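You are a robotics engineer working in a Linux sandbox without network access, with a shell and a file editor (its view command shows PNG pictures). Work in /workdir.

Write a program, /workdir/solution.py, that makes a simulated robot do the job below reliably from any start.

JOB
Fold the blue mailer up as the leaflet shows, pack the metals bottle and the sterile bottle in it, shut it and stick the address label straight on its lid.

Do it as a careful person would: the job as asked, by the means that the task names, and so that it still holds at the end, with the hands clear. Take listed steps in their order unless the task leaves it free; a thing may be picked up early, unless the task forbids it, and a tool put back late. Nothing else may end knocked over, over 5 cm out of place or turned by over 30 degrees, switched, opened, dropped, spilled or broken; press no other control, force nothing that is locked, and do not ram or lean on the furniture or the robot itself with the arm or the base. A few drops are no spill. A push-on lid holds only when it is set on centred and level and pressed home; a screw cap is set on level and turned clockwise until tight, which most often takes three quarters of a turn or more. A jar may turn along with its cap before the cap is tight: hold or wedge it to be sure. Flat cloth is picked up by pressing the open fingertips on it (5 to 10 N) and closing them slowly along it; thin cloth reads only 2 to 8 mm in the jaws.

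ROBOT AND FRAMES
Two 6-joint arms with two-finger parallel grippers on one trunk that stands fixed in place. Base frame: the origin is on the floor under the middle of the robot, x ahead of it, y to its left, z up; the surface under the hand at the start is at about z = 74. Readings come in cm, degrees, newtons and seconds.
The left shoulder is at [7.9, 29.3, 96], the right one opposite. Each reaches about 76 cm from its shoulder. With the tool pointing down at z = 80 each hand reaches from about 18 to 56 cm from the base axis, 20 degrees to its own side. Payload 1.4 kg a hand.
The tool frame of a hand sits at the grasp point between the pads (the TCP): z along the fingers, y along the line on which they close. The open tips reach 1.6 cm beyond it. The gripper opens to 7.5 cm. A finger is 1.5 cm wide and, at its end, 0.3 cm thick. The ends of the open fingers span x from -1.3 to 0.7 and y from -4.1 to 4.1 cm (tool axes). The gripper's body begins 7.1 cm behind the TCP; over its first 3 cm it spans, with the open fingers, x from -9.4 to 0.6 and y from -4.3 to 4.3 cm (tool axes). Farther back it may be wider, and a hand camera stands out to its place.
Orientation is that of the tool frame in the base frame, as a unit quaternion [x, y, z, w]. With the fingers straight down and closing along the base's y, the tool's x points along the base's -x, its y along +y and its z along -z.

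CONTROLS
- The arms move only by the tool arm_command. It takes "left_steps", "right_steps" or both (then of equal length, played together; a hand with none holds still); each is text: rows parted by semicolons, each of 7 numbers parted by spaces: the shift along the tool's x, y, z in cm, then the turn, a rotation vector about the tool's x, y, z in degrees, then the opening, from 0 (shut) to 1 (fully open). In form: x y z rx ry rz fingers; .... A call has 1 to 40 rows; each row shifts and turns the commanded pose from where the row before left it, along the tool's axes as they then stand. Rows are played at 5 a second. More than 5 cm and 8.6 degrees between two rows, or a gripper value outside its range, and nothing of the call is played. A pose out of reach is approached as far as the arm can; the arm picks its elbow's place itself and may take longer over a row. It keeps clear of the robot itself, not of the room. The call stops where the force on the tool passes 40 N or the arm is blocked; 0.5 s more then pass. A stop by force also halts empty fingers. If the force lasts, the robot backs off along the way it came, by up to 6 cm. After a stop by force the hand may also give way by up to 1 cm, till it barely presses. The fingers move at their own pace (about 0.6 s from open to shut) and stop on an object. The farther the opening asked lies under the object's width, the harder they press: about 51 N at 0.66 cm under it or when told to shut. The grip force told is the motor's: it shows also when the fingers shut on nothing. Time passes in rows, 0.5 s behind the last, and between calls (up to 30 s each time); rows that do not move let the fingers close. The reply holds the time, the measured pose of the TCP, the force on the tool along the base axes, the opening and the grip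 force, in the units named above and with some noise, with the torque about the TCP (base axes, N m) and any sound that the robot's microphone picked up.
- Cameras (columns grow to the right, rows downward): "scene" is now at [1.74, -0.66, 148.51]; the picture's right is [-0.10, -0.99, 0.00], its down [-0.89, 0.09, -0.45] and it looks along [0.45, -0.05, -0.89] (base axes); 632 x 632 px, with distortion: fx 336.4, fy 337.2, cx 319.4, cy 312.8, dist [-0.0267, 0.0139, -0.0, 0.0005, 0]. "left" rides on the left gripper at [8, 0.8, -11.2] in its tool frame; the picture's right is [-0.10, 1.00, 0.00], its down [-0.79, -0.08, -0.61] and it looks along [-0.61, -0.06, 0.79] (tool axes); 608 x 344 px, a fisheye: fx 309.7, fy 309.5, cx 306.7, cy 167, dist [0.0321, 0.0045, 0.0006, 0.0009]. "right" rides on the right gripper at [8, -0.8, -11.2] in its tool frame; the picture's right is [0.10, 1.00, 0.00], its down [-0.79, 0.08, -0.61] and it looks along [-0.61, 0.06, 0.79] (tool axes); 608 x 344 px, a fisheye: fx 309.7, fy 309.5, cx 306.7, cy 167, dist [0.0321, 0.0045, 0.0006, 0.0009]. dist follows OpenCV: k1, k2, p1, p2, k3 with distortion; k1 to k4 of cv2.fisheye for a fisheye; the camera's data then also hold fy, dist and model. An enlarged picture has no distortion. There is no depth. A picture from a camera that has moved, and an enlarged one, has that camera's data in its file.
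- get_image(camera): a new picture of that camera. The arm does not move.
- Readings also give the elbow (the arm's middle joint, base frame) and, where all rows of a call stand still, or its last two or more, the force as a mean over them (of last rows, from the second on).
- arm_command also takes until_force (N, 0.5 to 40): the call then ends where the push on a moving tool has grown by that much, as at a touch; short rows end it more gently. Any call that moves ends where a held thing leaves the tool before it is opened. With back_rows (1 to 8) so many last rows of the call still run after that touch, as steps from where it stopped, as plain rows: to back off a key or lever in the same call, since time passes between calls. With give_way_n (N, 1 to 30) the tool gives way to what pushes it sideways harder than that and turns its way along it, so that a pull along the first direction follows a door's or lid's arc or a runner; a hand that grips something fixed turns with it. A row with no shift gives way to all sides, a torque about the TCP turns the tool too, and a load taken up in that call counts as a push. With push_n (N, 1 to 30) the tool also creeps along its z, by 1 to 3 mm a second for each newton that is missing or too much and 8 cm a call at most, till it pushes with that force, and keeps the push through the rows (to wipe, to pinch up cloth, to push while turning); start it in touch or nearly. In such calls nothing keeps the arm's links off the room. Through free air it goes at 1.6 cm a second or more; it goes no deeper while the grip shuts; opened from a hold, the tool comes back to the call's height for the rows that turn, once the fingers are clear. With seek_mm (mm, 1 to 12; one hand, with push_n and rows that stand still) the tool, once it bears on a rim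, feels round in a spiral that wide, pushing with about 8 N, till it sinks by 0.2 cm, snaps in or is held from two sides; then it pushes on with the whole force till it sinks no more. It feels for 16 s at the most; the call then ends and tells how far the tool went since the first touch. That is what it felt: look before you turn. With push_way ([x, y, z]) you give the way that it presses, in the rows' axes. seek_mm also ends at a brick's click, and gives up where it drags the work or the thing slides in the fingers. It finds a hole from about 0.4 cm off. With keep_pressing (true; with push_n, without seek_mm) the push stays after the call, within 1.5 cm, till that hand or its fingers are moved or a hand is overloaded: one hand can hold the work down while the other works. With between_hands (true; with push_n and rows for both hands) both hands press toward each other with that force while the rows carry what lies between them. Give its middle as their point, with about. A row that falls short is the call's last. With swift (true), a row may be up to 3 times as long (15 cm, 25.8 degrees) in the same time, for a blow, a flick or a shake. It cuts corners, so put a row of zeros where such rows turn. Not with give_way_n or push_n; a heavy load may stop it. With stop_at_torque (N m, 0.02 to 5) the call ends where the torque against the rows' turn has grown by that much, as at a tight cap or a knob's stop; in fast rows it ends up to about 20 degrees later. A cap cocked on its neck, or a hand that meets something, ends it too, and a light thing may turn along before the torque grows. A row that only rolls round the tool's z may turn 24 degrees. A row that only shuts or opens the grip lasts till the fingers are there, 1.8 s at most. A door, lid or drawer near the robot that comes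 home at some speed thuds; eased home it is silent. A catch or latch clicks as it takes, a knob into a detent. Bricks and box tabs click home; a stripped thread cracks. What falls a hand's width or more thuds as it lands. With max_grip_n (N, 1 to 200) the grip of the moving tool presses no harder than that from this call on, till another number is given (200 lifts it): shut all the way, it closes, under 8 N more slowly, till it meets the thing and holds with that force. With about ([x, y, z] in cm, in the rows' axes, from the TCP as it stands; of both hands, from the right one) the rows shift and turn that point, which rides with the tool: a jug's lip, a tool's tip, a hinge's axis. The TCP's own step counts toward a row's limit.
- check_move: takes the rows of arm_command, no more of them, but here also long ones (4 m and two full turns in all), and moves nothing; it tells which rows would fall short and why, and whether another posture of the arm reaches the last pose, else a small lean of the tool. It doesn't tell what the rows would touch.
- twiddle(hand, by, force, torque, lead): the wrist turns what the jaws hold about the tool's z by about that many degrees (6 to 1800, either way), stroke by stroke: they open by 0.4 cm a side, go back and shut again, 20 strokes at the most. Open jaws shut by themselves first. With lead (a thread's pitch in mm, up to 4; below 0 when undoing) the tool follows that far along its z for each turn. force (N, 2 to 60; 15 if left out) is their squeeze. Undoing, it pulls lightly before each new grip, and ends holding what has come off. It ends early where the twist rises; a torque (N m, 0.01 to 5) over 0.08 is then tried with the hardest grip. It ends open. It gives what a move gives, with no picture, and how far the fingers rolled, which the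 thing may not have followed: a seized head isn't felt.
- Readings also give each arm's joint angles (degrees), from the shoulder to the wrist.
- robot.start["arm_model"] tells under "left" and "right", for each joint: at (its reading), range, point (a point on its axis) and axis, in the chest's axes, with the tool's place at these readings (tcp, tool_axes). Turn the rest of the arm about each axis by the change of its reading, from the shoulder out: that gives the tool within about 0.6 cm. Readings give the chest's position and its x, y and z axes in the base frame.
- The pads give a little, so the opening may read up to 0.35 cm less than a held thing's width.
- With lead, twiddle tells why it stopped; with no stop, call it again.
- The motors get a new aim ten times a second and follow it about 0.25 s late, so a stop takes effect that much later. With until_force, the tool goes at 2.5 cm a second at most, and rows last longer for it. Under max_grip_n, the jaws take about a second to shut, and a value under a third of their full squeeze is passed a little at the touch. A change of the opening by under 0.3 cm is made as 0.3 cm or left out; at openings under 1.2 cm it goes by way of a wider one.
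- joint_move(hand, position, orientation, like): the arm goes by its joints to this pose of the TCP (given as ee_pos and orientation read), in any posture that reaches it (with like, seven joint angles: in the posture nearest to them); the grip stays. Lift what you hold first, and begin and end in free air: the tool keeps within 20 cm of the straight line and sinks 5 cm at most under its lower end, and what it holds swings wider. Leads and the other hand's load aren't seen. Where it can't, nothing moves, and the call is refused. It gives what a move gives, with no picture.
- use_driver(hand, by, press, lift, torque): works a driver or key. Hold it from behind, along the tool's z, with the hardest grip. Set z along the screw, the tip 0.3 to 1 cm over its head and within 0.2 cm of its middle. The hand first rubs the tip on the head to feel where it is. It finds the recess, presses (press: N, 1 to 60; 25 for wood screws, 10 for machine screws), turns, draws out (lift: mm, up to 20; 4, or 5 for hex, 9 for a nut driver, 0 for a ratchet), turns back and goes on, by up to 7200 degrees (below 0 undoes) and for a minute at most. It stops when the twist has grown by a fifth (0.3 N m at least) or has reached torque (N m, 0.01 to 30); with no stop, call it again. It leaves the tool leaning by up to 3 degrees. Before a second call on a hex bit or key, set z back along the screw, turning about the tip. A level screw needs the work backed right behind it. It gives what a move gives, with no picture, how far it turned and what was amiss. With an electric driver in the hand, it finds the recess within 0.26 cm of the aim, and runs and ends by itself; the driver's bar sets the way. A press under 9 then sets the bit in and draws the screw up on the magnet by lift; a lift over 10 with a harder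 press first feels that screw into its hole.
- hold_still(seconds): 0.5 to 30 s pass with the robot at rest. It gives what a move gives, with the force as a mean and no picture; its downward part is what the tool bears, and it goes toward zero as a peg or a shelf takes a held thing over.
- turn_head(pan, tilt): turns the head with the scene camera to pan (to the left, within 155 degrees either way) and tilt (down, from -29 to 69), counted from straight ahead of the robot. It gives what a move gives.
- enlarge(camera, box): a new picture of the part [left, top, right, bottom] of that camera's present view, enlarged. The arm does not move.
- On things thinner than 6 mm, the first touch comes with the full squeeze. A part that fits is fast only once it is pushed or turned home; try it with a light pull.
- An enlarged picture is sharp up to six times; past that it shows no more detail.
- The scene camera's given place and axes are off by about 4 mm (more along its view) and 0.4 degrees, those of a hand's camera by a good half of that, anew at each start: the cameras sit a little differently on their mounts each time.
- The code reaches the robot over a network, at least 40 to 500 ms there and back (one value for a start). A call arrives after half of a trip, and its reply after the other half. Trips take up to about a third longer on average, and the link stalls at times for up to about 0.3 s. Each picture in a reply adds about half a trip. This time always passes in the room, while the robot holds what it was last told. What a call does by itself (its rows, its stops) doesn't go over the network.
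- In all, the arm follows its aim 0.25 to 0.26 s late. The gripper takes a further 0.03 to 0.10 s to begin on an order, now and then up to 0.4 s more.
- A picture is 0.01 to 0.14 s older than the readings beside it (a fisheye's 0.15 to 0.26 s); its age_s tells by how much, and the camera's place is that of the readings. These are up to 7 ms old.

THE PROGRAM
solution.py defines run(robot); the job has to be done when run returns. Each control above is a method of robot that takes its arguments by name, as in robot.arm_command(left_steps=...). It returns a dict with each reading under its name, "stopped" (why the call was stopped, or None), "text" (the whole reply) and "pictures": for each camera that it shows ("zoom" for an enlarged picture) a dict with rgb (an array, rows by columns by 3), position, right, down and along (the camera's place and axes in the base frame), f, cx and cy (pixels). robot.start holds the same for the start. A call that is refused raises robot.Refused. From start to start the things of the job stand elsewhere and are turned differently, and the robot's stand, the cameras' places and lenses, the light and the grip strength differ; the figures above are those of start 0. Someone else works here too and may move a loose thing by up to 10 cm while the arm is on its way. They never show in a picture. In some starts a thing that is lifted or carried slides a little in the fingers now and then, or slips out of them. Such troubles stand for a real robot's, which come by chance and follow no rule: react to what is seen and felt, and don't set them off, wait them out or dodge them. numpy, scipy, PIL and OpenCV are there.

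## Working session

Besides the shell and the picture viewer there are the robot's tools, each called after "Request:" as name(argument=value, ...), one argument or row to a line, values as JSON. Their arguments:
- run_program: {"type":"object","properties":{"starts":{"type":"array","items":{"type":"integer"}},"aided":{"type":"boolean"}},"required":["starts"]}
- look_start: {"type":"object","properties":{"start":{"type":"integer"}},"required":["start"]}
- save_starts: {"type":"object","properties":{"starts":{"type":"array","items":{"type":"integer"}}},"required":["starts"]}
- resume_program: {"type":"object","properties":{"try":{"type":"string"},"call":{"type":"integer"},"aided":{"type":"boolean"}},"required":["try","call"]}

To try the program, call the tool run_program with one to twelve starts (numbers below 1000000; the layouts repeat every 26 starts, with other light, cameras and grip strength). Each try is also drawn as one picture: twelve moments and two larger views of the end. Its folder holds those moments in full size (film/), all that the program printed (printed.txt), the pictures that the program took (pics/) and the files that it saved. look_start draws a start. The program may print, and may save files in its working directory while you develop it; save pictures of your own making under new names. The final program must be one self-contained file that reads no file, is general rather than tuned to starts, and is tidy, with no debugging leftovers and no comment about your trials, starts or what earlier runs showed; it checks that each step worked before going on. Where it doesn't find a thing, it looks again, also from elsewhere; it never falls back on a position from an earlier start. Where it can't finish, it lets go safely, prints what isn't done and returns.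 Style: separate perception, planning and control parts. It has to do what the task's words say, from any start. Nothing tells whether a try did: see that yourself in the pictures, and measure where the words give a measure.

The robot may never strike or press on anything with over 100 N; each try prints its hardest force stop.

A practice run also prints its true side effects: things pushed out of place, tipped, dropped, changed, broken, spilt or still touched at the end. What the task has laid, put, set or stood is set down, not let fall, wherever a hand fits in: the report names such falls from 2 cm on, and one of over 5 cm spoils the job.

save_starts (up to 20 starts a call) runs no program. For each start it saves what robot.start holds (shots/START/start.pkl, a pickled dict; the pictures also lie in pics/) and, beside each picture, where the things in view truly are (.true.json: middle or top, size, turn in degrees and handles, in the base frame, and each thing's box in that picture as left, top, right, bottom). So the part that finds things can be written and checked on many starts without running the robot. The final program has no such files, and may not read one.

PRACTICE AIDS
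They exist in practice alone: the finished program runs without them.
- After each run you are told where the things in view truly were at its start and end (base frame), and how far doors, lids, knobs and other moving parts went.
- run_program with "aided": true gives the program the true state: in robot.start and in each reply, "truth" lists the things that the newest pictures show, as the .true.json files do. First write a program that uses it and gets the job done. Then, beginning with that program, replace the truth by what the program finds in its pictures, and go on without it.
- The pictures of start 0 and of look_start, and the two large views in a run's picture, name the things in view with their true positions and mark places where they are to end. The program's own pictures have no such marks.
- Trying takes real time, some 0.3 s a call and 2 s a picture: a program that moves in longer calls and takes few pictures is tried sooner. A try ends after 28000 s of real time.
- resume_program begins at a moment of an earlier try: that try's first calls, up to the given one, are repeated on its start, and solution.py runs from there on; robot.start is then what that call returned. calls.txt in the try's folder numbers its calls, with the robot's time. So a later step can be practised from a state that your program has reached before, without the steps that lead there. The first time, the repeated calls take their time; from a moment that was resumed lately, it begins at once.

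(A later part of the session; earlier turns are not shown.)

```bash
cd /workdir && cat p/50_job.py && cat dev.py
```

```text
# ======================================================================================================
# The job
# ======================================================================================================

class Job:
    def __init__(self, body):
        self.body = body
        self.mailer = Mailer(42, 3, -90)
        self.things = []

    def travel(self, hand, aim):
        """A move through free air, round whatever is in the way."""
        arm, other = self.body.arms[hand], self.body.arms[OTHER[hand]]
        around = Surroundings(arm.chain, hand, self.mailer, other.chain, other.aim, self.things)
        aim = within_reach(arm.chain, aim.with_gap(arm.aim.gap) if aim.gap is None else aim)
        route, lack = around.route(arm.aim.but(), aim)
        if lack > 0: print('LACK', hand, round(lack, 1), self.mailer.local(aim.tip).round(), round(around.clearance(arm.aim), 1), round(around.clearance(aim), 1))
        self.body.move({hand: route}, speed=3.5, turn=7.5, free=True)

    def rest(self, *hands):
        for hand in hands:
            self.travel(hand, rest_aim(hand))

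    def park(self, *hands):
        for hand in hands:
            self.travel(hand, park_aim(hand))

    def look(self, ranges=None):
        """Brings the mailer's model up to date; ranges gives the angles that creases may now have."""
        centre = self.mailer.cloud()
        view = self.body.zoom((centre.min(0) + centre.max(0)) / 2, 27)
        self.mailer, overlap = MailerFinder(view).fit(self.mailer, ranges or {})
        return view, overlap

    def find_blank(self):
        self.park(*HANDS)
        self.mailer = MailerFinder(self.body.turn_head(0, 62)).search(self.mailer, 30, 180)
        view, _ = self.look()
        self.body.head_error = fit_head(view, self.mailer)
        view.pose = view.corrected(self.body.head_error)
        self.mailer = MailerFinder(view).refine(self.mailer, {})

    def calibrate(self, hand):
        arm, sightings = self.body.arms[hand], []
        for aim in sighting_aims(self.mailer, hand):
            self.travel(hand, aim)
            sighting = Sighting(self.body.hand_view(hand), arm)
            if sighting.match(self.mailer, arm.errors):
                sightings.append(sighting)
        errors, misfits = fit_arm(self.mailer, sightings)
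        print(hand, np.round(misfits, 1), *errors.values[:24].reshape(4, 6), errors.base)
        arm.believe(errors)
        self.park(hand)

    def pin(self, hand, u, v, gap, lean, heading=0, force=18):
        aim = pin_aim(self.mailer, hand, u, v, gap, lean, heading)
        self.travel(hand, aim.but(12 * Z))
        self.body.move({hand: aim.but(Z)}, free=True)
        self.body.move({hand: [aim, aim.but(push=-force * Z)]}, speed=0.5)
        for _ in range(2):
            arm = self.body.arms[hand]
            self.body.move({hand: arm.actual.but(gap=gap, push=-force * Z)}, rows=2)

    def unpin(self, hand):
        aim = self.body.arms[hand].aim
        self.body.move({hand: [aim.but(), aim.but(12 * Z)]})

    def slide(self, path, edge):
        body = self.body
        hand, aims = sliding_stroke({hand: arm.chain for hand, arm in body.arms.items()}, path, edge)
        self.travel(hand, aims[0].but(10 * Z))
        body.move({hand: aims[0].but(Z)}, free=True)
        body.move({hand: [aims[0], aims[0].but(push=-9 * Z)]}, speed=0.4)
        body.move({hand: dragging(aims, 9)}, speed=1, turn=4)
        body.move({hand: [aims[-1], aims[-1].but(10 * Z)]})
        return hand

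    def way(self, *direction):
        """A direction on the mailer, in the base frame."""
        return self.mailer.axes @ np.array(direction, float)

    def press_down(self, hand, aim, force, approach):
        """Stands the fingertips on the card at an aim and keeps pressing; approach gives the places on the way."""
        body = self.body
        self.travel(hand, aim.but(self.way(*approach[0])))
        body.move({hand: [aim.but(self.way(*place)) for place in approach[1:]] + [aim.but(Z)]}, free=True)
        body.move({hand: [aim, aim.but(push=-force * Z)]}, speed=0.5)
        for _ in range(2):
            body.move({hand: body.arms[hand].actual.but(gap=aim.gap, push=-force * Z)}, rows=2)

    def pin_base(self, hand, force=24):
        self.press_down(hand, base_pin(self.mailer, hand), force, [(0, -3, 10), (0, -0.5, 4)])

    def unpin_base(self, hand):
        aim = self.body.arms[hand].aim
        self.body.move({hand: [aim.but(), aim.but(self.way(0, -0.5, 4)), aim.but(self.way(0, -3, 10))]})

    def recentre(self, hand, goal):
        self.pin_base(hand, 12)
        aims = [base_pin(pose, hand) for pose in straight_path(self.mailer, goal, wrap(goal.yaw - self.mailer.yaw))]
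        self.body.move({hand: dragging(aims, 12)}, speed=0.8, turn=3)
        self.mailer = self.mailer.moved(*goal.origin[:2], goal.yaw)

    def touch_off(self, hand, aim):
        """How much higher the fingertips are read than they are, felt on the table under an aim."""
        low = aim.but(Z * (TABLE + standoff(aim.axes, Z) - aim.tip[2]))
        self.body.move({hand: [low, low.but(-0.4 * Z, push=-3 * Z)]}, speed=0.4)
        excess = self.body.arms[hand].actual.tip[2] - low.tip[2]
        self.body.move({hand: [aim.but((excess + 0.6) * Z), aim.but(excess * Z)]}, speed=0.4)
        return excess

    def fold_ear(self, hand, ear):
        body, side, name = self.body, SIDE[hand], f'{hand} {ear}'
        keys = keys_in_reach(body.arms[hand].chain, self.mailer, hand, name, EAR_KEYS[ear])
        forth, back = sweep(self.mailer, hand, name, keys)
        outside = forth[0].but(self.way(side * 4, 0, 2))
        self.travel(hand, outside.but(self.way(side * 3, 0, 8)))
        body.move({hand: outside}, free=True)
        body.follow(hand, forth, lead=3, speed=1.2)
        body.move({hand: back}, speed=1.5)
        body.move({hand: [back[-1].but(self.way(side * 3, 0, 2)), back[-1].but(self.way(side * 8, 0, 9))]})

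    def prise(self, hand, flap, behind, press, grip, top, stop=0.5):
        body, plan = self.body, Prising(self.mailer, hand, flap, behind)
        arm, width, snug = body.arms[hand], plan.width - stop, plan.span - 0.9
        self.travel(hand, plan.aim(-1, 0.6, 8))
        body.move({hand: plan.aim(-1, 0.6, 1)}, free=True)
        body.move({hand: [plan.aim(-1, 0.6), plan.aim(-1, 0.6, 0, 8, None, 0.4)]}, speed=0.3)
        body.move({hand: [plan.aim(-1, 0, 0, 8, snug, 0.4)] * 3
                   + [plan.aim(-1, 0, 0, force, snug, 3 / force) for force in np.linspace(8, press, 4)]}, rows=1, grip=grip)
        body.move({hand: [plan.aim(-1, -0.3, 0, press, width, 3 / press)] * 2
                   + [plan.aim(tilt, -0.3, 0, press, width, max(0, 0.1 - tilt / 20)) for tilt in range(1, top + 1, 3)]},
                  rows=1, grip=grip)
        rest = 0.45 * top
        body.move({hand: [plan.aim(tilt, -0.3, 0, press, width, 0) for tilt in np.arange(top - 2, rest, -3)]
                   + [plan.aim(rest, -0.3, 0, press / 2, width, 0)]}, rows=1, grip=grip)
        width = min(JAW, arm.gap + 1.4)
        body.move({hand: plan.aim(rest, -0.3, 0, 0, width)}, rows=4)
        body.move({hand: [plan.aim(rest, -0.3, 2, 0, width), plan.aim(10, 0, 8, 0, width)]})

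    def roll_side(self, hand):
        body, other, wall = self.body, OTHER[hand], SideWall(self.mailer, hand)
        arm, out = body.arms[hand], self.way(SIDE[hand], 0, 0)
        curl = wall.curl()
        outside = curl[0].but(2 * out)
        self.travel(hand, outside.but(4 * Z))
        body.move({hand: outside.but(Z)}, free=True)
        excess = self.touch_off(hand, outside)
        print('excess', excess)
        body.follow(hand, [aim.but(excess * Z, push=aim.push) for aim in curl], lead=4, speed=1.2)
        double = wall.double()
        body.move({hand: double[0]}, rows=8)
        self.note('open')
        body.move({hand: double[1:4]}, speed=0.7, grip=10)
        self.note('up')
        body.move({hand: double[4:]}, speed=0.6, grip=10)
        body.move({hand: double[-1].with_gap(0)}, rows=5, grip=7)
        self.note('double')
        body.move({hand: wall.mount()}, speed=0.6)
        self.note('held')
        self.mailer = self.mailer.folded({hand + ' outer': 90, hand + ' top': 70, hand + ' inner': 65})
        on_top = arm.actual.but(gap=arm.aim.gap)
        self.unpin_base(other)
        pinch = wall.pinch()
        self.travel(other, pinch[0].but(self.way(0, -1, 2)))
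        body.move({other: pinch[:4]}, speed=0.7)
        self.note('led')
        body.move({hand: on_top.but(0.3 * out + 0.6 * Z)}, rows=3)
        self.note('eased')
        body.move({other: pinch[4:]}, speed=0.5, grip=9)
        body.move({other: pinch[-1].with_gap(0)}, rows=4, grip=9)
        self.note('home')
        clicks = 0
        for force in (12, 20, 26, 31):
            body.move({hand: on_top.but(push=-force * Z)}, rows=4)
            clicks += body.heard('click')
            self.note(f'pressed {force}')
            if clicks >= 2:
                break
        body.move({hand: on_top.but(push=-6 * Z), other: pinch[-1].with_gap(3.6)}, rows=5)
        body.move({other: body.arms[other].aim.but(-9 * pinch[-1].axes[:, 2])})
        body.move({hand: [on_top.but(0.3 * Z), on_top.but(out + 1.5 * Z), on_top.but(7 * out + 5 * Z)]})

    def hold_lid(self, hand):
        body = self.body
        self.travel(hand, astride_lid(self.mailer, hand, 8, 3, 6))
        body.move({hand: astride_lid(self.mailer, hand, -2.2, 3, 6)}, free=True)
        body.move({hand: astride_lid(self.mailer, hand, -2.2, 0, 0)}, rows=6)

    def let_go_of_lid(self, hand):
        self.body.move({hand: astride_lid(self.mailer, hand, -2.2, 3, 6)}, rows=5)
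        self.body.move({hand: astride_lid(self.mailer, hand, 8, 3, 6)})

    def fold_tuck(self, hand):
        forth, back = sweep(self.mailer, hand, 'tuck', TUCK_KEYS)
        self.travel(hand, forth[0].but(self.way(SIDE[hand] * 4, 2, 5)))
        self.body.move({hand: forth[0]}, free=True)
        self.body.follow(hand, forth, lead=4, speed=1.2)
        self.note('tuck')
        self.body.move({hand: [*back, back[-1].but(self.way(SIDE[hand] * 4, 1, 5))]}, speed=1.5)

    def wrap_wing(self, hand):
        body, aims = self.body, wing_wrap(self.mailer, hand)
        self.travel(hand, aims[0].but(self.way(SIDE[hand] * 6, 1, 1)))
        body.move({hand: aims[0]}, free=True)
        body.follow(hand, aims, lead=4, speed=1.2)
        self.note('wrapped')

    def pinch_wing(self, hand):
        self.body.move({hand: astride_lid(self.mailer, hand, -2.2, 0.3, 0, 5)}, rows=6)
        self.note('pinched')

    def unwrap_wing(self, hand):
        aims = [aim.but(push=aim.push / 2) for aim in wing_wrap(self.mailer, hand)[:-7:-1]]
        self.body.move({hand: aims[0]}, rows=5)
        self.body.move({hand: [*aims, aims[-1].but(self.way(SIDE[hand] * 8, 0, 2))]}, speed=1.2)

    def shut_lid(self, hand):
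        body, other, plan = self.body, OTHER[hand], Shutting(self.mailer, hand)
        self.press_down(other, backstop(self.mailer, other), 16, [(SIDE[other] * 8, 3, 3), (0, 1, 1.2)])
        self.note('backstop')
        leading = plan.leading()
        self.travel(hand, leading[0].but(4 * Z))
        body.move({hand: leading[0]}, free=True)
        body.follow(hand, leading, lead=2, speed=1)
        self.note('led')
        for aim in plan.pressing():
            body.move({hand: aim}, speed=0.5)
            self.note('p')
        body.move({hand: [aim.but(), aim.but(6 * Z)]}, speed=0.5)
        self.note('off')
        aim = body.arms[other].aim
        body.move({other: [aim.but(), aim.but(self.way(0, 1, 1.2)), aim.but(self.way(SIDE[other] * 8, 3, 3))]})


# ---- dev harness ----
np.set_printoptions(precision=2, suppress=True, linewidth=170)
CAL={(20, 'left'): [0.049, -0.164, 0.856, 3.987, 0.327, 1.537, 0.0, 0.123, 0.195, 0.55, 0.769, 0.0, -0.161, -0.111, 0.017, -0.058, -0.026, -0.068, 0.139, 0.061, -0.032, -0.033, -0.211, -0.032, 1.984, 0.177, -0.288], (20, 'right'): [0.238, -0.906, 0.843, -1.847, 1.358, 1.761, -0.0, 0.12, 0.192, 0.399, 0.836, 0.0, -0.151, -0.079, -0.02, -0.051, -0.039, -0.076, 0.154, 0.201, -0.061, -0.196, -0.009, -0.053, -0.749, 0.021, -0.284], (13, 'left'): [-0.264, -0.039, 0.633, 0.039, 1.301, 2.408, 0.0, 0.129, 0.201, 0.545, 0.768, 0.0, -0.148, -0.092, -0.018, -0.052, -0.028, -0.08, -0.149, 0.017, 0.089, 0.007, -0.339, -0.033, 0.07, -0.126, -0.193], (13, 'right'): [-0.509, -0.483, 1.525, -2.913, -2.028, 3.896, -0.0, 0.128, 0.198, 0.51, 0.778, 0.0, -0.164, -0.08, -0.034, -0.048, -0.017, -0.082, 0.169, -0.003, -0.05, -0.001, 0.123, 0.036, -0.656, -0.7, 0.067]}
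NAMES={'front wall':'front','back wall':'back','lid':'lid','tuck flap':'tuck'}
for _h in HANDS: NAMES|={_h+' front ear':_h+' front ear',_h+' back ear':_h+' back ear',_h+' outer wall':_h+' outer',_h+' wall top':_h+' top',_h+' inner wall':_h+' inner',_h+' lid wing':_h+' wing'}
import re
class DevBody(Body):
    chk=False
    def __init__(s,robot):
        Body.__init__(s,robot); s.truth={}; s.n=0; s.note(robot.start)
    def note(s,r):
        for t in r.get('truth',[]): t['n']=s.n; s.truth[t['name'].replace('blue mailer ','')]=t
        T=s.truth
        if T.get('blue mailer',{}).get('n')!=s.n and all(T.get(k,{}).get('n')==s.n and T[k]['now']>80 for k in ('left wall top','right wall top')):
            l,r=(np.array(T[k]['centre']) for k in ('left wall top','right wall top')); T['blue mailer']=dict(centre=((l+r)/2).round(1).tolist(),yaw=round(np.degrees(np.arctan2(*(r-l)[1::-1]))),tilt=0,n=s.n)
    def call(s,c,**a):
        if c=='arm_command' and s.chk:
            t=s.robot.check_move(**{k:v for k,v in a.items() if k.endswith('steps')})['text']; s.n+=1
            if 'fall short' in t: print('SHORT',s.n,re.sub(r'row [\d, ]+ \(','(',t)[:150])
        r=Body.call(s,c,**a); s.n+=1; s.note(r)
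        if r.get('stopped'): print('STOP',s.n,r['stopped'][:150])
        if 'click' in r.get('text','') or 'thud' in r.get('text',''): print('SOUND',s.n,[l for l in r['text'].split('\n') if 'click' in l or 'thud' in l][0][:100])
        return r
    def reset(s,h):
        a=s.arms[h]; print('RESET',s.n,h,(a.command-a.q-a.band).round(1)); Body.reset(s,h)
    def true(s):
        m=s.truth['blue mailer']
        return Mailer(*m['centre'][:2],m['yaw'],{NAMES[k]:t['now'] for k,t in s.truth.items() if k in NAMES})
    def say(s,tag,*only):
        m=s.truth['blue mailer']; ab=lambda k:''.join(w[0] for w in k.split()).upper() if ' ' in k else k
        print(tag,'#%d'%s.n,m['centre'],m['yaw'],m['tilt'],' '.join('%s=%.0f%s'%(ab(NAMES[k]),t['now'],'' if t['n']==s.n else '?') for k,t in sorted(s.truth.items()) if k in NAMES and abs(t['now'])>1.5 and (not only or any(o in NAMES[k] for o in only))))
    only=(); every=1; wn=0; ref=None
    def watch(s,hand,aimed,reached):
        s.wn+=1
        if s.wn%s.every: return
        a=s.arms[hand]; m=s.true(); o=s.arms[OTHER[hand]]
        t='%d/%d e%s F%s'%(reached,aimed,((a.actual.tip-a.aim.tip)@m.axes).round(1),a.force.round(0))
        if s.ref is not None: t+=' pin%s%.0f'%((o.actual.tip-s.ref.tip)[:2].round(1),rotvec_of(o.actual.axes@s.ref.axes.T)[2])
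        s.say(t,*s.only)

import pickle,json,time
class DevJob(Job):
    on=(); quiet=False; data=[]
    def look(s,ranges=None,tag=''):
        g=s.mailer; t0=time.process_time(); v,ov=Job.look(s,ranges); b=s.body; T=b.true(); m=s.mailer
        stale={NAMES[k] for k,t in b.truth.items() if k in NAMES and t['n']!=b.n}
        pickle.dump(dict(pic=b.reply['pictures']['zoom'],he=b.head_error,guess=(*g.origin[:2],g.yaw,g.angles),ranges=ranges,true=(*T.origin[:2],T.yaw,T.angles),stale=stale),open('look%03d.pkl'%b.n,'wb'))
        ab=lambda k:''.join(w[0] for w in k.split()).upper() if ' ' in k else k
        print('%s#%d (%.1f %.1f %.0f)d%s%+.0f ov%.2f'%(tag,b.n,*m.origin[:2],wrap(m.yaw),(m.origin-T.origin)[:2].round(1),wrap(m.yaw-T.yaw),ov),' '.join('%s=%.0f%s%s'%(ab(k),T.angles[k],'?'*(k in stale),'(%.0f)'%m.angles[k] if abs(m.angles[k]-T.angles[k])>4 else '') for k in PANELS if abs(m.angles[k]-T.angles[k])>4 or (k in (ranges or {}) and abs(T.angles[k])>1.5)))
        s.save(); return v,ov
    def save(s):
        b=s.body; m=s.mailer
        json.dump(dict(E={h:a.errors.values.tolist() for h,a in b.arms.items()},bands={h:[a.bands[1].tolist(),a.bands[-1].tolist()] for h,a in b.arms.items()},he=b.head_error.tolist(),m=[*m.origin[:2],m.yaw,m.angles],x=s.extra()),open('state%03d.json'%b.n,'w'))
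    def extra(s): return {}
    def load(s,S):
        b=s.body; b.head_error=np.array(S['he']); s.mailer=Mailer(*S['m'])
        for h,a in b.arms.items(): a.believe(Errors(S['E'][h])); a.bands={1:np.array(S['bands'][h][0]),-1:np.array(S['bands'][h][1])}
    def note(s,t):
        m=s.mailer; b=s.body; b.say(t+''.join(' %s%s%.1f F%s'%(h[0].upper(),m.local(a.actual.tip).round(1),a.gap,(a.force@m.axes).round(0)) for h,a in b.arms.items() if a.actual.tip[2]<89.5),*s.on)
def resume(robot,start=20,S=None):
    b=DevBody(robot); j=DevJob(b)
    if S: j.load(S)
    else:
        for h in HANDS: b.arms[h].believe(Errors(CAL[start,h]))
        b.head_error=np.array([.16,.03,-.16,.01,.2,-.07])
    for h in HANDS: Body.reset(b,h)
    b.turn_head(0,62)
    if not S: j.mailer=b.true()
    return b,j
def near(chain,hand,aim,m,other=None,deep=2.5):
    res=[]; balls=arm_balls(chain,aim,hand); gap=aim.gap or 0
    sets=[(k,m.placed(k,P),0) for k,P in SCATTER.items()]
    if other: ob=arm_balls(other[0],other[1],OTHER[hand]); sets+=[('other',gripper_points(other[1].with_gap(other[1].gap or 0)),0),('otherarm',ob[:,:3],ob[:,3])]
    for k,P,r in sets:
        x,y,z=((P-aim.tip)@aim.axes).T; d=-z; y=abs(y); t=np.maximum(.22+.177*d,.75+.387*(d-3))
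        f=np.max([x-.6,(-.6-.93*d-x)*.73,-9.4-x,gap/2-y,(y-gap/2-t)*.95,deep-d,d-8.7],0)-r; f=np.where(d>deep,f,9)
        b=np.max([x-.6,-9.4-x,y-4.5,8.7-d,d-12],0)-r; D=cdist(balls[:,:3],P)-r-balls[:,3:]
        res+=[(f.min(),'finger/'+k),(b.min(),'body/'+k),(D.min(),('cam' if D.min(1).argmin() in(3,4,5) else 'arm')+'/'+k)]
    G=gripper_points(aim.with_gap(gap))[6:]; res+=[(G[:,2].min()-TABLE,'table'),((balls[:,2]-balls[:,3]).min()-TABLE,'arm/table')]
    r=min(res); return '%.1f %s j%.0f'%(r[0],r[1].replace('left ','L').replace('right ','R'),room(chain,aim))
def check(b,**ways):
    args={}
    for h,way in ways.items():
        p,R=b.arms[h].sent; rows=[]
        for aim in way:
            c=aim.tcp-b.arms[h].errors.base; a=b.arms[h]; q=a.chain.closed_form(c,aim.axes)[0]; c,A=a.chain.pose(q-a.slack(q,0))
            rows.append(' '.join('%.3f'%x for x in [*(R.T@(c-p)),*rotvec_of(R.T@A),(aim.gap or 0)/7.5])); p,R=c,A
        args[h+'_steps']=';'.join(rows)
    t=b.robot.check_move(**args)['text']
    return re.sub(r'\s+',' ',t)[:130] if 'fall short' in t else 'ok'
def gap2(b,L,R):
    A=arm_balls(b.arms['left'].chain,L,'left'); B=arm_balls(b.arms['right'].chain,R,'right'); A=np.vstack([A,np.c_[gripper_points(L),np.zeros(30)]]); B=np.vstack([B,np.c_[gripper_points(R),np.zeros(30)]])
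    D=cdist(A[:,:3],B[:,:3])-A[:,3:]-B[:,3]; return '%.1f%s g%.1f'%(D[:19,:19].min(),tuple(map(int,np.unravel_index(D[:19,:19].argmin(),(19,19)))),D.min())
```

```bash
cd /workdir && cat exp/l2.py; echo ------; cat exp/l3.py; echo -----; cat exp/m1.py; echo ----; cat exp/k2.py; echo; echo ----; cat off.py
```

```text
def run(robot):
    b,j=resume(robot); j.mailer=m=b.true().folded({'lid':90,'tuck':90,'back':90,'front':90}); b.chk=True; b.overview(); b.zoom(np.array([66,-4,78.]),11)
    L=b.truth['address label']; f=Mailer(*L['centre'][:2],L['yaw']); G=LabelGrip(-20,45,10); a=b.arms['right']
    def say(t,z=False):
        b.hand_view('right'); L=b.truth['address label']; print(t,'#%d'%b.n,f.local(a.actual.tip).round(1),a.gap,(a.force@f.axes).round(0),'label',f.local(L['centre']).round(1),L['yaw'],L['tilt'],L['foot_top_z'],b.truth['blue mailer']['centre'],b.truth['blue mailer']['yaw'])
        if z: b.zoom(a.actual.tip,10)
    j.things=[np.c_[f.world([(u,v,w) for u in (-4,0,4) for v in (.4,4,8) for w in (2,5.5)]),np.full(18,2.3)]]
    T=G.taking(f); j.travel('right',T[0].but(4*Z)); b.move({'right':T[0]},free=True)
    b.move({'right':T[1]},speed=.6)
    b.move({'right':T[2]},rows=5); b.move({'right':T[3]},rows=5); say('shut')
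    P=G.peeling(f); b.move({'right':P},speed=.5); say('off')
    f=m; G=LabelGrip(-20,22); Y_=G.laying(f)
    b.move({'right':swing(a.chain,a.aim,Y_[0].but(4*Z))+Y_[:1]},free=True); say('hover',1)
    b.move({'right':Y_[1]},speed=.6); say('near')
    b.move({'right':Y_[2:]},speed=.4); say('down',1)
    low=G.at(f,(2,-2.6,5.6),2.5); b.move({'right':low},rows=6); say('open')
    b.move({'right':low.but(j.way(0,-4,0))},speed=.3); say('back'); b.move({'right':low.but(j.way(0,-5,6))}); j.rest('right'); b.overview(); say('away'); b.zoom(f.world((0,0,5)),12)
------
def run(robot):
    b,j=resume(robot); j.mailer=f=Mailer(40.2,1,-89,{'lid':90,'tuck':90,'back':90,'front':90}); b.chk=True; b.overview(); a=b.arms['right']; a.aim=a.aim.with_gap(0)
    def say(t,z=False):
        b.hand_view('right'); L=b.truth['address label']; print(t,'#%d'%b.n,f.local(a.actual.tip).round(1),a.gap,(a.force@f.axes).round(0),'label',f.local(L['centre']).round(1),L['yaw'],L['tilt'],L['foot_top_z'],b.truth['blue mailer']['centre'],b.truth['blue mailer']['yaw'])
        if z: b.zoom(a.actual.tip,10)
    G=LabelGrip(-20,22)
    j.press_down('left',on_label(f,'left',1.6),14,[(-2,1,7)]); say('pressed',1)
    low=G.at(f,(2,-2.6,5.6),2.2); b.move({'right':low},rows=6); say('open')
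    for d in (1,2,3,5):
        b.move({'right':low.but(j.way(0,-d,0))},speed=.3); say('back%d'%d)
    b.move({'right':low.but(j.way(0,-5,6))}); j.rest('right'); b.overview(); say('away')
    for v in (3.2,0,-1.6,-3.2):
        A=on_label(f,'left',v); b.move({'left':[b.arms['left'].aim.but(),b.arms['left'].aim.but(1.8*Z),A.but(1.8*Z),A,A.but(push=-8*Z),A.but(push=-8*Z)]},speed=.6); say('v%.0f'%v)
    j.unpin('left'); j.park('left','right'); b.overview(); say('end'); b.zoom(f.world((0,0,5)),12); b.zoom(np.array([68,-3,76.]),12)
-----
def run(robot):
    b=DevBody(robot); j=DevJob(b); j.find_blank()
    def stroke(hand,u,v,heading,turn,press):
        m=j.mailer; path=[m.moved(*(m.world((u,v,0))-rot(Z,m.yaw+t)@np.array([u,v,0]))[:2],m.yaw+t) for t in np.linspace(0,turn,7)]
        axes=rot(Z,heading)@attitude(hand,0,20); aims=[p.aim((u,v,CARD+standoff(axes,Z)),axes,JAW) for p in path]
        if min(room(b.arms[hand].chain,a) for a in aims)<5: print('unreach',u,v,heading); return
        j.travel(hand,aims[0].but(10*Z)); b.move({hand:aims[0].but(Z)},free=True); b.move({hand:[aims[0],aims[0].but(push=-press*Z)]},speed=.4)
        b.move({hand:dragging(aims,press)},speed=1,turn=4); b.move({hand:[aims[-1],aims[-1].but(10*Z)]}); j.park(hand); j.look(tag='%s %s turn %d N%d: %.0f -> '%(hand,(u,v,heading),turn,press,m.yaw))
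    stroke("right",0,0,0,-40,9); stroke("right",0,5.3,90,-30,9); stroke("left",-14.8,0,0,40,9); stroke("right",0,0,0,-40,20); stroke("right",0,7.8,0,40,4)
    b.overview(); [b.zoom(np.array(b.truth[k]['centre']),10) for k in ('metals bottle','sterile bottle','address label')]
----
BOX={'back':89,'front':88,'tuck':60,'left wing':83,'right wing':100}
for _h in HANDS: BOX|={_h+' outer':90,_h+' top':92,_h+' inner':87,_h+' front ear':90,_h+' back ear':90}
W={'lid':(-30,40),'tuck':(-20,110),'left wing':(-30,110),'right wing':(-30,110)}
def run(robot):
    b,j=resume(robot); j.mailer=Mailer(41,1.2,-91,BOX)
    b.chk=True; j.look(W); j.on=b.only=('lid','tuck','wing'); b.every=1
    j.shut_lid('right'); j.mailer=j.mailer.folded({'lid':90,'tuck':90}); j.rest('left','right'); j.look({'lid':(0,92)},'end')

----
import glob,pickle,time
exec(''.join(open(f).read() for f in sorted(glob.glob('p/[0-9]*.py'))))
np.set_printoptions(precision=1,suppress=True,linewidth=170)
ST=pickle.load(open('shots/20/start.pkl','rb')); CH={h:Chain(ST,h) for h in HANDS}
import json
def mtrue(s):
    T={}
    for f in glob.glob(f'shots/{s}/pics/*.true.json'):
        for t in json.load(open(f))['things']: T[t['name'][12:]]=t
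    loc={'back wall':(0,7.82),'front wall':(0,-7.74),'lid':(0,15.5),'tuck flap':(0,22.86)}
    for n,g in(('left',-1),('right',1)):
        for k,(u,v) in {'back ear':(11.63,7.65),'front ear':(11.63,-7.64),'inner wall':(17.51,0),'outer wall':(12.08,0),'wall top':(14.83,0),'lid wing':(10.6,15.68)}.items(): loc[n+' '+k]=(g*u,v)
    ks=[k for k in loc if k in T and T[k]['name'].startswith('blue')]
    A=np.array([loc[k] for k in ks]); B=np.array([T[k]['centre'][:2] for k in ks]); a=(A-A.mean(0))@[1,1j]; b=(B-B.mean(0))@[1,1j]
    yaw=np.degrees(np.angle((b*a.conj()).sum())); M=rot(Z,yaw); return Mailer(*(B.mean(0)-M[:2,:2]@A.mean(0)),yaw)
def pic(f):
    d=json.load(open(f[:-4]+'.json')); d['rgb']=cv2.imread(f)[:,:,::-1].copy(); return d
def draw(v,m,pose=None,w=None):
    im=(255*(v.rgb[:,:,::-1]/255.)**.7).astype(np.uint8).copy(); r=Rim(v,m,pose)
    for p,s,c in zip(r.pixels,r.on_silhouette,r.cut): cv2.circle(im,tuple((p*16).astype(int).tolist()),16,(0,255,0) if s else (0,0,255) if c else (0,200,200),-1,cv2.LINE_AA,4)
    return im if w is None else cv2.resize(im,(w,im.shape[0]*w//im.shape[1]),interpolation=cv2.INTER_AREA)
def sheet(ims,cols,f='v/s.png'):
    h=max(i.shape[0] for i in ims); ims=[np.pad(i,((0,h-i.shape[0]),(0,0),(0,0))) for i in ims]; ims+=[0*ims[0]]*(-len(ims)%cols)
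    cv2.imwrite(f,np.vstack([np.hstack(ims[i:i+cols]) for i in range(0,len(ims),cols)]))
```

```bash
cd /workdir && for f in f5 g1 g3 g5 g6 g7 g8 h1 i3 j1 k1; do echo "--- $f"; cat exp/$f.py | cut -c1-330; done
```

```text
--- f5
def run(robot):
    b,j=setup(robot); to_middle(j); T=Mailer(40,-1,-90)
    for hand,flap,N,g,lean in [('right','wing',14,12,22),('left','wing',14,12,22),('right','back ear',14,12,25),('left','back ear',14,16,25),('right','inner',14,12,25),('left','inner',10,12,25),('right','front ear',14,12,0),('left','front ear',10,16,0),('right','front',14,12,None)]:
        if np.linalg.norm(j.mailer.origin-T.origin)>2.5 or abs(j.mailer.yaw+90)>8: j.rest(j.slide(straight_path(j.mailer,T,wrap(-90-j.mailer.yaw)),25)); j.look()
        P=Prising(j.mailer,hand,flap,.6,lean); a=b.arms[hand]; names=['front'] if flap=='front' else [hand+' inner',hand+' top'] if flap=='inner' else [hand+' '+flap]
        w=(4.91 if flap=='inner' else P.width)-.75; m0=j.mailer
        def A(): m=b.true(); return '%.0f/%.2f/%.0f'%(sum(m.angles[n] for n in names),a.gap,a.grip)
        b.fly({hand:P.aim(-2,.7,8)}); b.move({hand:P.aim(-2,.7,1)},free=True); b.call('get_image',camera=hand)
        b.move({hand:[P.aim(-2,.7,0),P.aim(-2,.7,0,10)]},speed=.3); s='%s %s N%d g%d l%s'%(hand[0],flap,N,g,lean)
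        a.aim=a.aim.with_gap(w); b.move({hand:P.aim(-2,.2,0,10,w)},rows=6,grip=g); s+=' '+A()
        if 'wing' in flap: b.call('enlarge',camera=hand,box=[200,50,420,200])
        W=[P.aim(t,-.3,0,N,w,max(0,.5-(t+2)/8)) for t in np.linspace(-1,34,18)]
        for k in range(3): b.move({hand:W[k*6:(k+1)*6]},rows=1,grip=g); s+=' '+A()
        b.move({hand:[P.aim(t,-.3,0,N,w,0) for t in range(32,14,-3)]+[P.aim(15,-.3,0,4,w,0)]},rows=1,grip=g); s+=' '+A()
        b.move({hand:[P.aim(15,-.3,0,0,w+1.6)]},rows=4); b.move({hand:[P.aim(15,-.3,2,0,w+1.6),P.aim(10,0,8,0,w+1.6)]}); s+=' -> '+A()
        j.rest(hand); j.look(); print(s,(j.mailer.origin-m0.origin)[:2].round(1),j.mailer.yaw-m0.yaw)
    j.look('end')
--- g1
def prise(b,j,hand,flap,bh,N,g,top,stop=.5):
    P=Prising(j.mailer,hand,flap,bh); a=b.arms[hand]; names={'inner':[hand+' inner',hand+' top'],'wing':[hand+' wing','back'],'back ear':[hand+' back ear','back']}.get(flap,[flap,hand+' back ear'])
    w=P.width-stop; m0=j.mailer
    def A():
        m=b.true(); t=a.actual; o=t.axes[:,1]*np.sign(t.axes[:,1]@m.axes@P.outward); f=m.local(t.tip-o*a.gap/2)-P.foot; e=m.local(t.tip+o*a.gap/2)
        return ' | %.0f+%.0f %.2f g%.0f F%.0f ft%+.1f'%(*[m.angles[n] for n in names],a.gap,a.grip,a.force[2],f@P.outward)
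    b.fly({hand:P.aim(-1,.6,8)}); b.move({hand:P.aim(-1,.6,1)},free=True)
    b.move({hand:[P.aim(-1,.6,0),P.aim(-1,.6,0,8,None,.4)]},speed=.3); s='%s %s b%.1f N%d g%d\n'%(hand[0],flap,bh,N,g)
    a.aim=a.aim.with_gap(P.span-.9)
    b.move({hand:[P.aim(-1,0,0,8,P.span-.9,.4)]*3+[P.aim(-1,0,0,n,P.span-.9,3/n) for n in np.linspace(8,N,4)]},rows=1,grip=g); s+=A()
    a.aim=a.aim.with_gap(w)
    b.move({hand:[P.aim(-1,-.3,0,N,w,3/N)]*2+[P.aim(t,-.3,0,N,w,max(0,.1-t/20)) for t in np.arange(1,top+1,3)]},rows=1,grip=g); s+=A()
    e=top*.45
    b.move({hand:[P.aim(t,-.3,0,N,w,0) for t in np.arange(top-2,e,-3)]+[P.aim(e,-.3,0,N/2,w,0)]},rows=1,grip=g); s+=A()
    w=min(7.5,a.gap+1.4)
    b.move({hand:[P.aim(e,-.3,0,0,w)]},rows=4); b.move({hand:[P.aim(e,-.3,2,0,w),P.aim(10,0,8,0,w)]})
    j.rest(hand); j.look(); s+=A()[:9]; print(s,(j.mailer.origin-m0.origin)[:2].round(1),j.mailer.yaw-m0.yaw)
def run(robot):
    b,j=resume(robot); b.chk=False
    prise(b,j,'right','front',1.4,26,16,25)
    prise(b,j,'right','front',1.4,26,16,37)
    prise(b,j,'left','wing',1.4,24,14,25)
    prise(b,j,'right','back ear',1.2,20,12,34,.7)
    prise(b,j,'right','back',1.4,24,14,49)
    prise(b,j,'right','inner',1.2,26,16,34,.9)
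    j.look('end')
--- g3
EARS={'back ear':[(-35,13,7.2,50,-15,0),(0,13,7.2,50,-10,0),(35,13,7.2,50,0,-15),(70,13,7.2,50,20,-30),(105,13,7.2,50,40,-45),(142,13,7.2,42,50,-60)],
 'front ear':[(-50,13,-7.4,20,25,50),(0,13,-7.4,25,30,45),(35,13,-7.4,32,32,45),(70,13,-7.4,40,30,35),(105,13,-7.4,45,22,40),(142,13,-7.4,50,10,55)]}
def ears(b,j,hand):
    s=SIDE[hand]; j.pin(OTHER[hand],16.2,0,7.5,38,0,24); j.look('pin %s %s'%(b.arms[OTHER[hand]].force,b.arms[OTHER[hand]].actual.tip),'ear')
    for e in EARS:
        m=j.mailer; name=hand+' '+e; m.angles['back']=88
        W,B=sweep(m,hand,name,EARS[e]); out=W[0].but(L(m,s*4,0,2))
        b.fly({hand:out.but(L(m,s*3,0,8))}); b.move({hand:out},free=True)
        play(b,j,hand,W,name,'front','back',every=2,lead=3,speed=1.2); j.look()
        b.move({hand:B},speed=1.5); b.move({hand:[B[-1].but(L(m,s*3,0,2)),B[-1].but(L(m,s*8,0,9))]}); j.look(e)
    j.unpin(OTHER[hand]); j.rest('left','right')
def run(robot):
    b,j=resume(robot); b.chk=False; j.mailer.angles|={'front':93}
    NOTE=b.true
    def true():
        m=NOTE(); m.angles['front']=m.angles['front'] or 92; m.angles['back']=m.angles['back'] or 88; return m
    b.true=true
    ears(b,j,'right'); j.look(); ears(b,j,'left'); j.look('end')
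--- g5
def squeeze(b,j,hand):
    s=SIDE[hand]; m=j.mailer; a=b.arms[hand]; on=(hand,)
    D=[m.aim((s*(o-g/2*cos(t)),0,h+.3+g/2*sin(t)),upright_across(hand,t),g,(-s*f,0,0)) for o,h,t,g,f in [(13.4,9,30,7.5,0),(13,2.6,30,7.5,0),(9.75,2.6,30,7.5,2.5),(9.75,2.6,40,5,2.5),(9.75,2.5,20,3.4,1),(9.75,2.1,5,2,0),(9.75,1.9,0,.85,0)]]
    b.fly({hand:D[0].but(4*Z)})
    for d in D:
        b.move({hand:d},speed=.5,grip=10); b.say('down g%.1f %.0f F%s'%(a.gap,a.grip,a.force.round(0)),*on)
    b.move({hand:D[-1].with_gap(0)},rows=6,grip=6); b.say('sq g%.2f %.0f'%(a.gap,a.grip),*on)
    b.move({hand:a.aim.but(-.8*Z,push=-8*Z)},rows=4,grip=6); j.look('pushed g%.2f %.0f'%(a.gap,a.grip))
    b.move({hand:a.aim.but(gap=3)},rows=4); b.move({hand:a.aim.but(-8*a.aim.axes[:,2])})
def run(robot):
    b,j=setup(robot); b.chk=False; Body.reset(b,'right'); j.look()
    squeeze(b,j,'right'); j.rest('right'); j.look('end')
--- g6
def squeeze(b,j,hand,fw=28,v=-2.0):
    s=SIDE[hand]; m=j.mailer; a=b.arms[hand]; on=(hand+' in',hand+' top',hand+' out')
    def S(t): b.say('%s g%.2f %.0f z%.2f F%.0f ears %s'%(t,a.gap,a.grip,a.reading[0][2],a.force[2],[b.truth[hand+e]['centre'][2] for e in (' front ear',' back ear')]),*on)
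    D=[m.aim((s*(o-g/2*cos(t)),v,h+.3+g/2*sin(t)),upright_across(hand,t,fw),g,(-s*f,0,0)) for o,h,t,g,f in [(13.4,9,30,7.5,0),(13,2.6,30,7.5,0),(9.75,2.6,30,7.5,2.5),(9.75,2.6,40,5,2.5),(9.75,2.5,20,3.4,1),(9.75,2.5,5,2,0),(9.75,2.5,0,.85,0)]]
    print([round(room(a.chain,d)) for d in D])
    b.fly({hand:D[0].but(4*Z)})
    b.move({hand:D[:-1]},speed=.6,grip=10); S('d'); b.move({hand:D[-1]},speed=.5,grip=10); S('d')
    for g in (8,25):
        b.move({hand:D[-1].with_gap(0)},rows=6,grip=g); S('sq')
        for k in range(2):
            b.move({hand:a.aim.but(-.3*Z,push=-(g+3*k)*Z)},rows=4,grip=g); S('push')
    j.look()
    b.move({hand:a.aim.but(gap=3)},rows=4); S('open'); b.move({hand:a.aim.but(-8*a.aim.axes[:,2])})
def run(robot):
    b,j=setup(robot); b.chk=False; Body.reset(b,'right'); j.look()
    squeeze(b,j,'right'); j.rest('right'); j.look('end')
--- g7
def run(robot):
    b,j=setup(robot); b.chk=False; Body.reset(b,'right'); j.look(); hand='right'; a=b.arms[hand]; on=(hand,'back','front'); m=j.mailer
    def S(t): b.say('%s g%.2f %.0f z%.2f F%s'%(t,a.gap,a.grip,a.reading[0][2],a.force.round(0)),'right','back')
    b.move({hand:a.aim.but(.8*Z,gap=1.0)},rows=3); S('up')
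    b.move({hand:a.aim.with_gap(0)},rows=6,grip=25); S('sq')
    for k in range(3):
        b.move({hand:a.aim.but(-.3*Z,push=-(14+7*k)*Z)},rows=4,grip=25); S('push')
    b.move({hand:a.aim.but(gap=1.0)},rows=4); S('open')
    b.move({hand:a.aim.but(gap=1.5)},rows=4); S('open')
    j.look("x")
--- g8
def run(robot):
    b,j=setup(robot); b.chk=False; Body.reset(b,'right'); j.look(); hand='right'; other='left'
    s=SIDE[hand]; m=j.mailer; a=b.arms[hand]; o=b.arms[other]; on=(hand+' in',hand+' top',hand+' out')
    def S(t): b.say('%s A%s F%s B%s F%s'%(t,m.local(a.actual.tip).round(1),(a.force@m.axes).round(0),m.local(o.actual.tip).round(1),(o.force@m.axes).round(0)),*on)
    t,g=68,3.6
    def H(u,w,fu=0,fw=0): return m.aim((s*(u-g/2*cos(t)),0,w+g/2*sin(t)),upright_across(hand,t,15),g,(-s*fu,0,-fw))
    D=[H(15,2.6),H(12,2.6,1),H(9.7,2.6,4),H(9.7,1.9,4,3),H(9.7,1.8,3,7)]
    b.fly({hand:D[0].but(8*Z)}); b.move({hand:D[0]},free=True)
    b.move({hand:D[1:]},speed=.5); S('H')
    Body.reset(b,other); j.unpin(other); S('unpin')
    def P(total,reach,lean,f):
        st=m.folded({hand+' outer':90,hand+' top':68,hand+' inner':total-158}); ax=upright_across(other,lean,28)
        return m.aim(behind_panel(st,hand+' inner',np.array([s*(15.06+reach),-1]),ax),ax,0,f*st.normal(hand+' inner'))
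    W=[P(*k) for k in [(190,3.2,15,0),(210,3.2,15,0),(230,3.4,25,1),(245,3.5,30,1.5),(260,3.6,30,2),(270,3.6,30,5)]]
    b.fly({other:W[0].but(8*Z)}); b.move({other:W[0]},free=True)
    b.move({other:W[1:3]},speed=.5); S('P')
    b.move({hand:H(9.7,2.2,2.5,0)},rows=3); S('ease')
    for w in W[3:5]: b.move({other:w},speed=.5); S('P')
    b.move({other:W[5],hand:H(9.7,2.2,6,0)},rows=4); S('home')
    for f in (5,12,20,28): b.move({hand:H(9.7,1.8,6,f)},rows=4); S('H%d'%f)
    j.look()
    b.move({hand:H(9.7,1.8,1,6),other:W[-1].but()},rows=6); S('H6')
    b.move({other:W[-1].but(L(m,-s*4,0,1))}); S('Poff')
    b.move({hand:[H(9.7,1.8),H(10,2.6),D[0].but(3*Z)]}); j.rest('left','right'); j.look('end')
--- h1
def run(robot):
    import pickle
    b=Body(robot); rng=np.random.default_rng(1); log=[]; m=Mailer(40,0,-90)
    b.fly({h:rest_aim(m,h) for h in HANDS})
    for k in range(22):
        aims={}
        for h in HANDS:
            while 1:
                a=m.aim((SIDE[h]*rng.uniform(13,26),rng.uniform(-11,13),rng.uniform(12,17)),attitude(h,rng.uniform(5,55),rng.uniform(-10,25),rng.uniform(-30,90)),0)
                if room(b.arms[h].chain,a)>14 and a.tcp[0]+min(0,(a.axes@[8,0,-11])[0])>24: break
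            aims[h]=a
        b.fly(aims)
        for h in HANDS: a=b.arms[h]; log.append((h,0,a.q.copy(),a.command.copy(),a.sense.copy(),a.travel.copy(),a.goal.copy(),a.force))
        for n in range(3):
            W={}
            for h in HANDS:
                a=b.arms[h]; d=rng.choice([-1,1],6)*rng.uniform(1,2.5,6)*[1,1,1,2,2,2]; q=a.goal+d
                p,r=a.chain.pose(q+a.slack(q,np.sign(d)/2)); W[h]=Aim(p+TIP*r[:,2],r,0)
            b.move(W,speed=(.5,1,2)[n],turn=(2,4,5)[n])
            for h in HANDS: a=b.arms[h]; log.append((h,n+1,a.q.copy(),a.command.copy(),a.sense.copy(),a.travel.copy(),a.goal.copy(),a.force))
    pickle.dump((log,{k:v for k,v in robot.start.items() if k!='pictures'}),open('log.pkl','wb'))
--- i3
SIDES=lambda h:{h+' outer':(0,95),h+' top':(0,100),h+' inner':(0,100)}
def run(robot):
    b,j=resume(robot); j.mailer=Mailer(39.7,.6,-95,{'back':88,'front':88,'right outer':90,'right top':96,'right inner':83,'right back ear':90,'right front ear':90,'left back ear':85,'left front ear':85,'left inner':12})
    b.chk=True; W={'left wing':(-30,30),'right wing':(-30,30),'left back ear':(-30,100),'left front ear':(-30,100)}; j.look(W|{'left inner':(0,24)})
    j.pin_base('right')
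    j.on=('left in','left out','left top'); b.every=99; j.roll_side('left'); j.rest('left','right'); j.mailer=j.mailer.folded({'left outer':90,'left top':96,'left inner':83}); j.look(W|SIDES('left'),'end')
--- j1
def run(robot):
    b=DevBody(robot); j=DevJob(b); j.find_blank(); print(b.head_error); j.look()
    for h in HANDS: j.calibrate(h); j.look()
--- k1
BOX={'back':88,'front':88}
for _h in HANDS: BOX|={_h+' outer':90,_h+' top':92,_h+' inner':87,_h+' front ear':90,_h+' back ear':90}
W={'lid':(-30,40),'tuck':(-20,110),'left wing':(-30,110),'right wing':(-30,110)}
def run(robot):
    b,j=resume(robot); j.mailer=Mailer(39.8,-.1,-93,BOX)
    j.look(W); j.on=b.only=('lid','tuck','wing'); b.every=99
    j.hold_lid('left'); j.fold_tuck('right'); j.mailer=j.mailer.folded({'tuck':60}); j.wrap_wing('right'); j.pinch_wing('right')
    j.let_go_of_lid('left'); j.note('L free'); j.wrap_wing('left'); b.zoom(j.mailer.world((0,3,8)),22); j.unwrap_wing('left'); j.unwrap_wing('right'); j.mailer=j.mailer.folded({'left wing':85,'right wing':85}); j.rest('left','right'); j.look(W,'end')
```

```bash
cd /workdir && ls runs | tail -50 | tr '\n' ' '; for r in 036 045 048; do d=$(ls -d runs/${r}*); echo "=== $d"; sed -n '/^def run/,$p' $d/solution.py | cut -c1-420 | head -40; done; cat exp/i1.py exp/i2.py | cut -c1-400
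```

```text
035_start20 036_start20 037_start20 038_start20 039_start20 040_start20 041_start20 042_start20 043_start13 043_start20 043_start5 044_start20 045_start20 046_start20 047_start20 048_start20 049_start20 050_start20 051_start20 052_start20 053_start20 054_start20 055_start20 056_start20 057_start20 058_start20 059_start20 060_start20 061_start20 062_start20 063_start20 064_start20 065_start20 066_start20 067_start20 068_start20 069_start20 070_start20 071_start20 072_start20 073_start20 074_start20 075_start20 076_start20 077_start20 078_start20 079_start20 080_start20 081_start25 082_start25 === runs/036_start20
def run(robot):
    b,j=resume(robot); b.chk=False
    prise(b,j,'right','front',1.4,26,16,25)
    prise(b,j,'right','front',1.4,26,16,37)
    prise(b,j,'left','wing',1.4,24,14,25)
    prise(b,j,'right','back ear',1.2,20,12,34,.7)
    prise(b,j,'right','back',1.4,24,14,49)
    prise(b,j,'right','inner',1.2,26,16,34,.9)
    j.look('end')
=== runs/045_start20
def run(robot):
    b,j=resume(robot); m=j.mailer; b.chk=False
    j.unpin('left'); j.pin('left',3,2.2,4,35,0,20); j.look('back 1'); m=j.mailer
    keys=[(8,5.5,-10.1,20,25,90),(45,5.5,-9.6,25,25,90),(72,5.5,-9.35,30,24,88),(96,5.5,-8.9,32,20,85),(130,5.5,-9.0,35,10,80),(168,5.5,-9.2,35,0,75)]
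    W,B=sweep(m,'right','front',keys); out=W[0].but(L(m,0,-1.8,0))
    b.fly({'right':out.but(9*Z)}); b.move({'right':out.but(Z)},free=True); dz=touch(b,'right',out); W=[w.but(dz*Z,push=w.push) for i,w in enumerate(W)]
    play(b,j,'right',W,'front',speed=.8); j.look()
    b.move({'right':B},speed=1)
    b.move({'right':[B[-1].but(L(m,0,-1.5,0)),B[-1].but(L(m,3,-1.5,8))]}); j.rest('right'); j.unpin('left'); j.rest('left'); j.look('front done'); m=j.mailer
=== runs/048_start20
def run(robot):
    b,j=resume(robot); b.chk=False; m=j.mailer
    j.pin('left',16.2,0,7.5,38,0,30); j.look('side %s'%b.arms['left'].force); m=j.mailer
    keys=[(44,7.5,14.5,55,0,0),(80,6.5,13,58,-10,0),(110,6.5,11.5,55,-10,0),(134,6.5,9.6,50,-10,0),(154,6.5,9.2,45,-10,0)]
    W,B=sweep(m,'right','back',keys); out=W[0].but(L(m,8,0,0))
    b.fly({'right':out.but(8*Z)}); b.move({'right':out},free=True)
    play(b,j,'right',W,'back','wing','lid',speed=1); j.look()
    b.move({'right':B},speed=1.5)
    b.move({'right':[B[-1].but(L(m,2,1,0)),B[-1].but(L(m,11,1,3))]}); j.unpin('left'); j.rest('left','right'); b.call('get_image',camera='right'); j.look('out')
def run(robot):
    b,j=resume(robot); b.chk=False; b.every=99
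    j.recentre('right',Mailer(39,0,-90)); 
    for _ in 'ab': b.move({'right':b.arms['right'].actual.but(gap=7.5,push=-24*Z)},rows=3)
    j.look('centred'); j.mailer.angles|={'front':88,'back':88}
    for e in EAR_KEYS: j.fold_ear('left',e); j.look(e,'left','front','back'); j.mailer.angles|={'front':88,'back':88}
    j.prise('left','inner',1.2,26,16,34,.9); j.rest('left'); j.look('prised','left')
    j.on=('left in','left out','left top'); j.roll_side('left'); j.rest('left','right'); j.look('end')
SIDES=lambda h:{h+' outer':(0,95),h+' top':(0,100),h+' inner':(0,100)}
def run(robot):
    b,j=resume(robot); j.mailer=Mailer(39.7,.6,-95,{'back':88,'front':88,'right outer':90,'right top':96,'right inner':83,'right back ear':90,'right front ear':90,'left back ear':85,'left front ear':85})
    b.chk=True; b.move({'right':b.arms['right'].aim.but(j.way(0,-3,10))}); j.rest('right'); W={'left wing':(-30,30),'right wing':(-30,30),'left back ear':(-30,100),'left front ear':(-30,100)}; j.look(W)
    for k in range(2):
        try: j.prise('left','inner',1.2,20,12,32,.9)
        except Stopped:
            b.move({'left':b.arms['left'].aim.with_gap(7.5)},rows=3)
        j.rest('left'); j.look({'left inner':(0,24)},'prised')
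        if j.mailer.angles['left inner']+j.mailer.angles['left top']>7: break
    j.pin_base('right')
    j.on=('left in','left out','left top'); b.every=99; j.roll_side('left'); j.rest('left','right'); j.mailer=j.mailer.folded({'left outer':90,'left top':96,'left inner':83}); j.look(W|SIDES('left'),'end')
```

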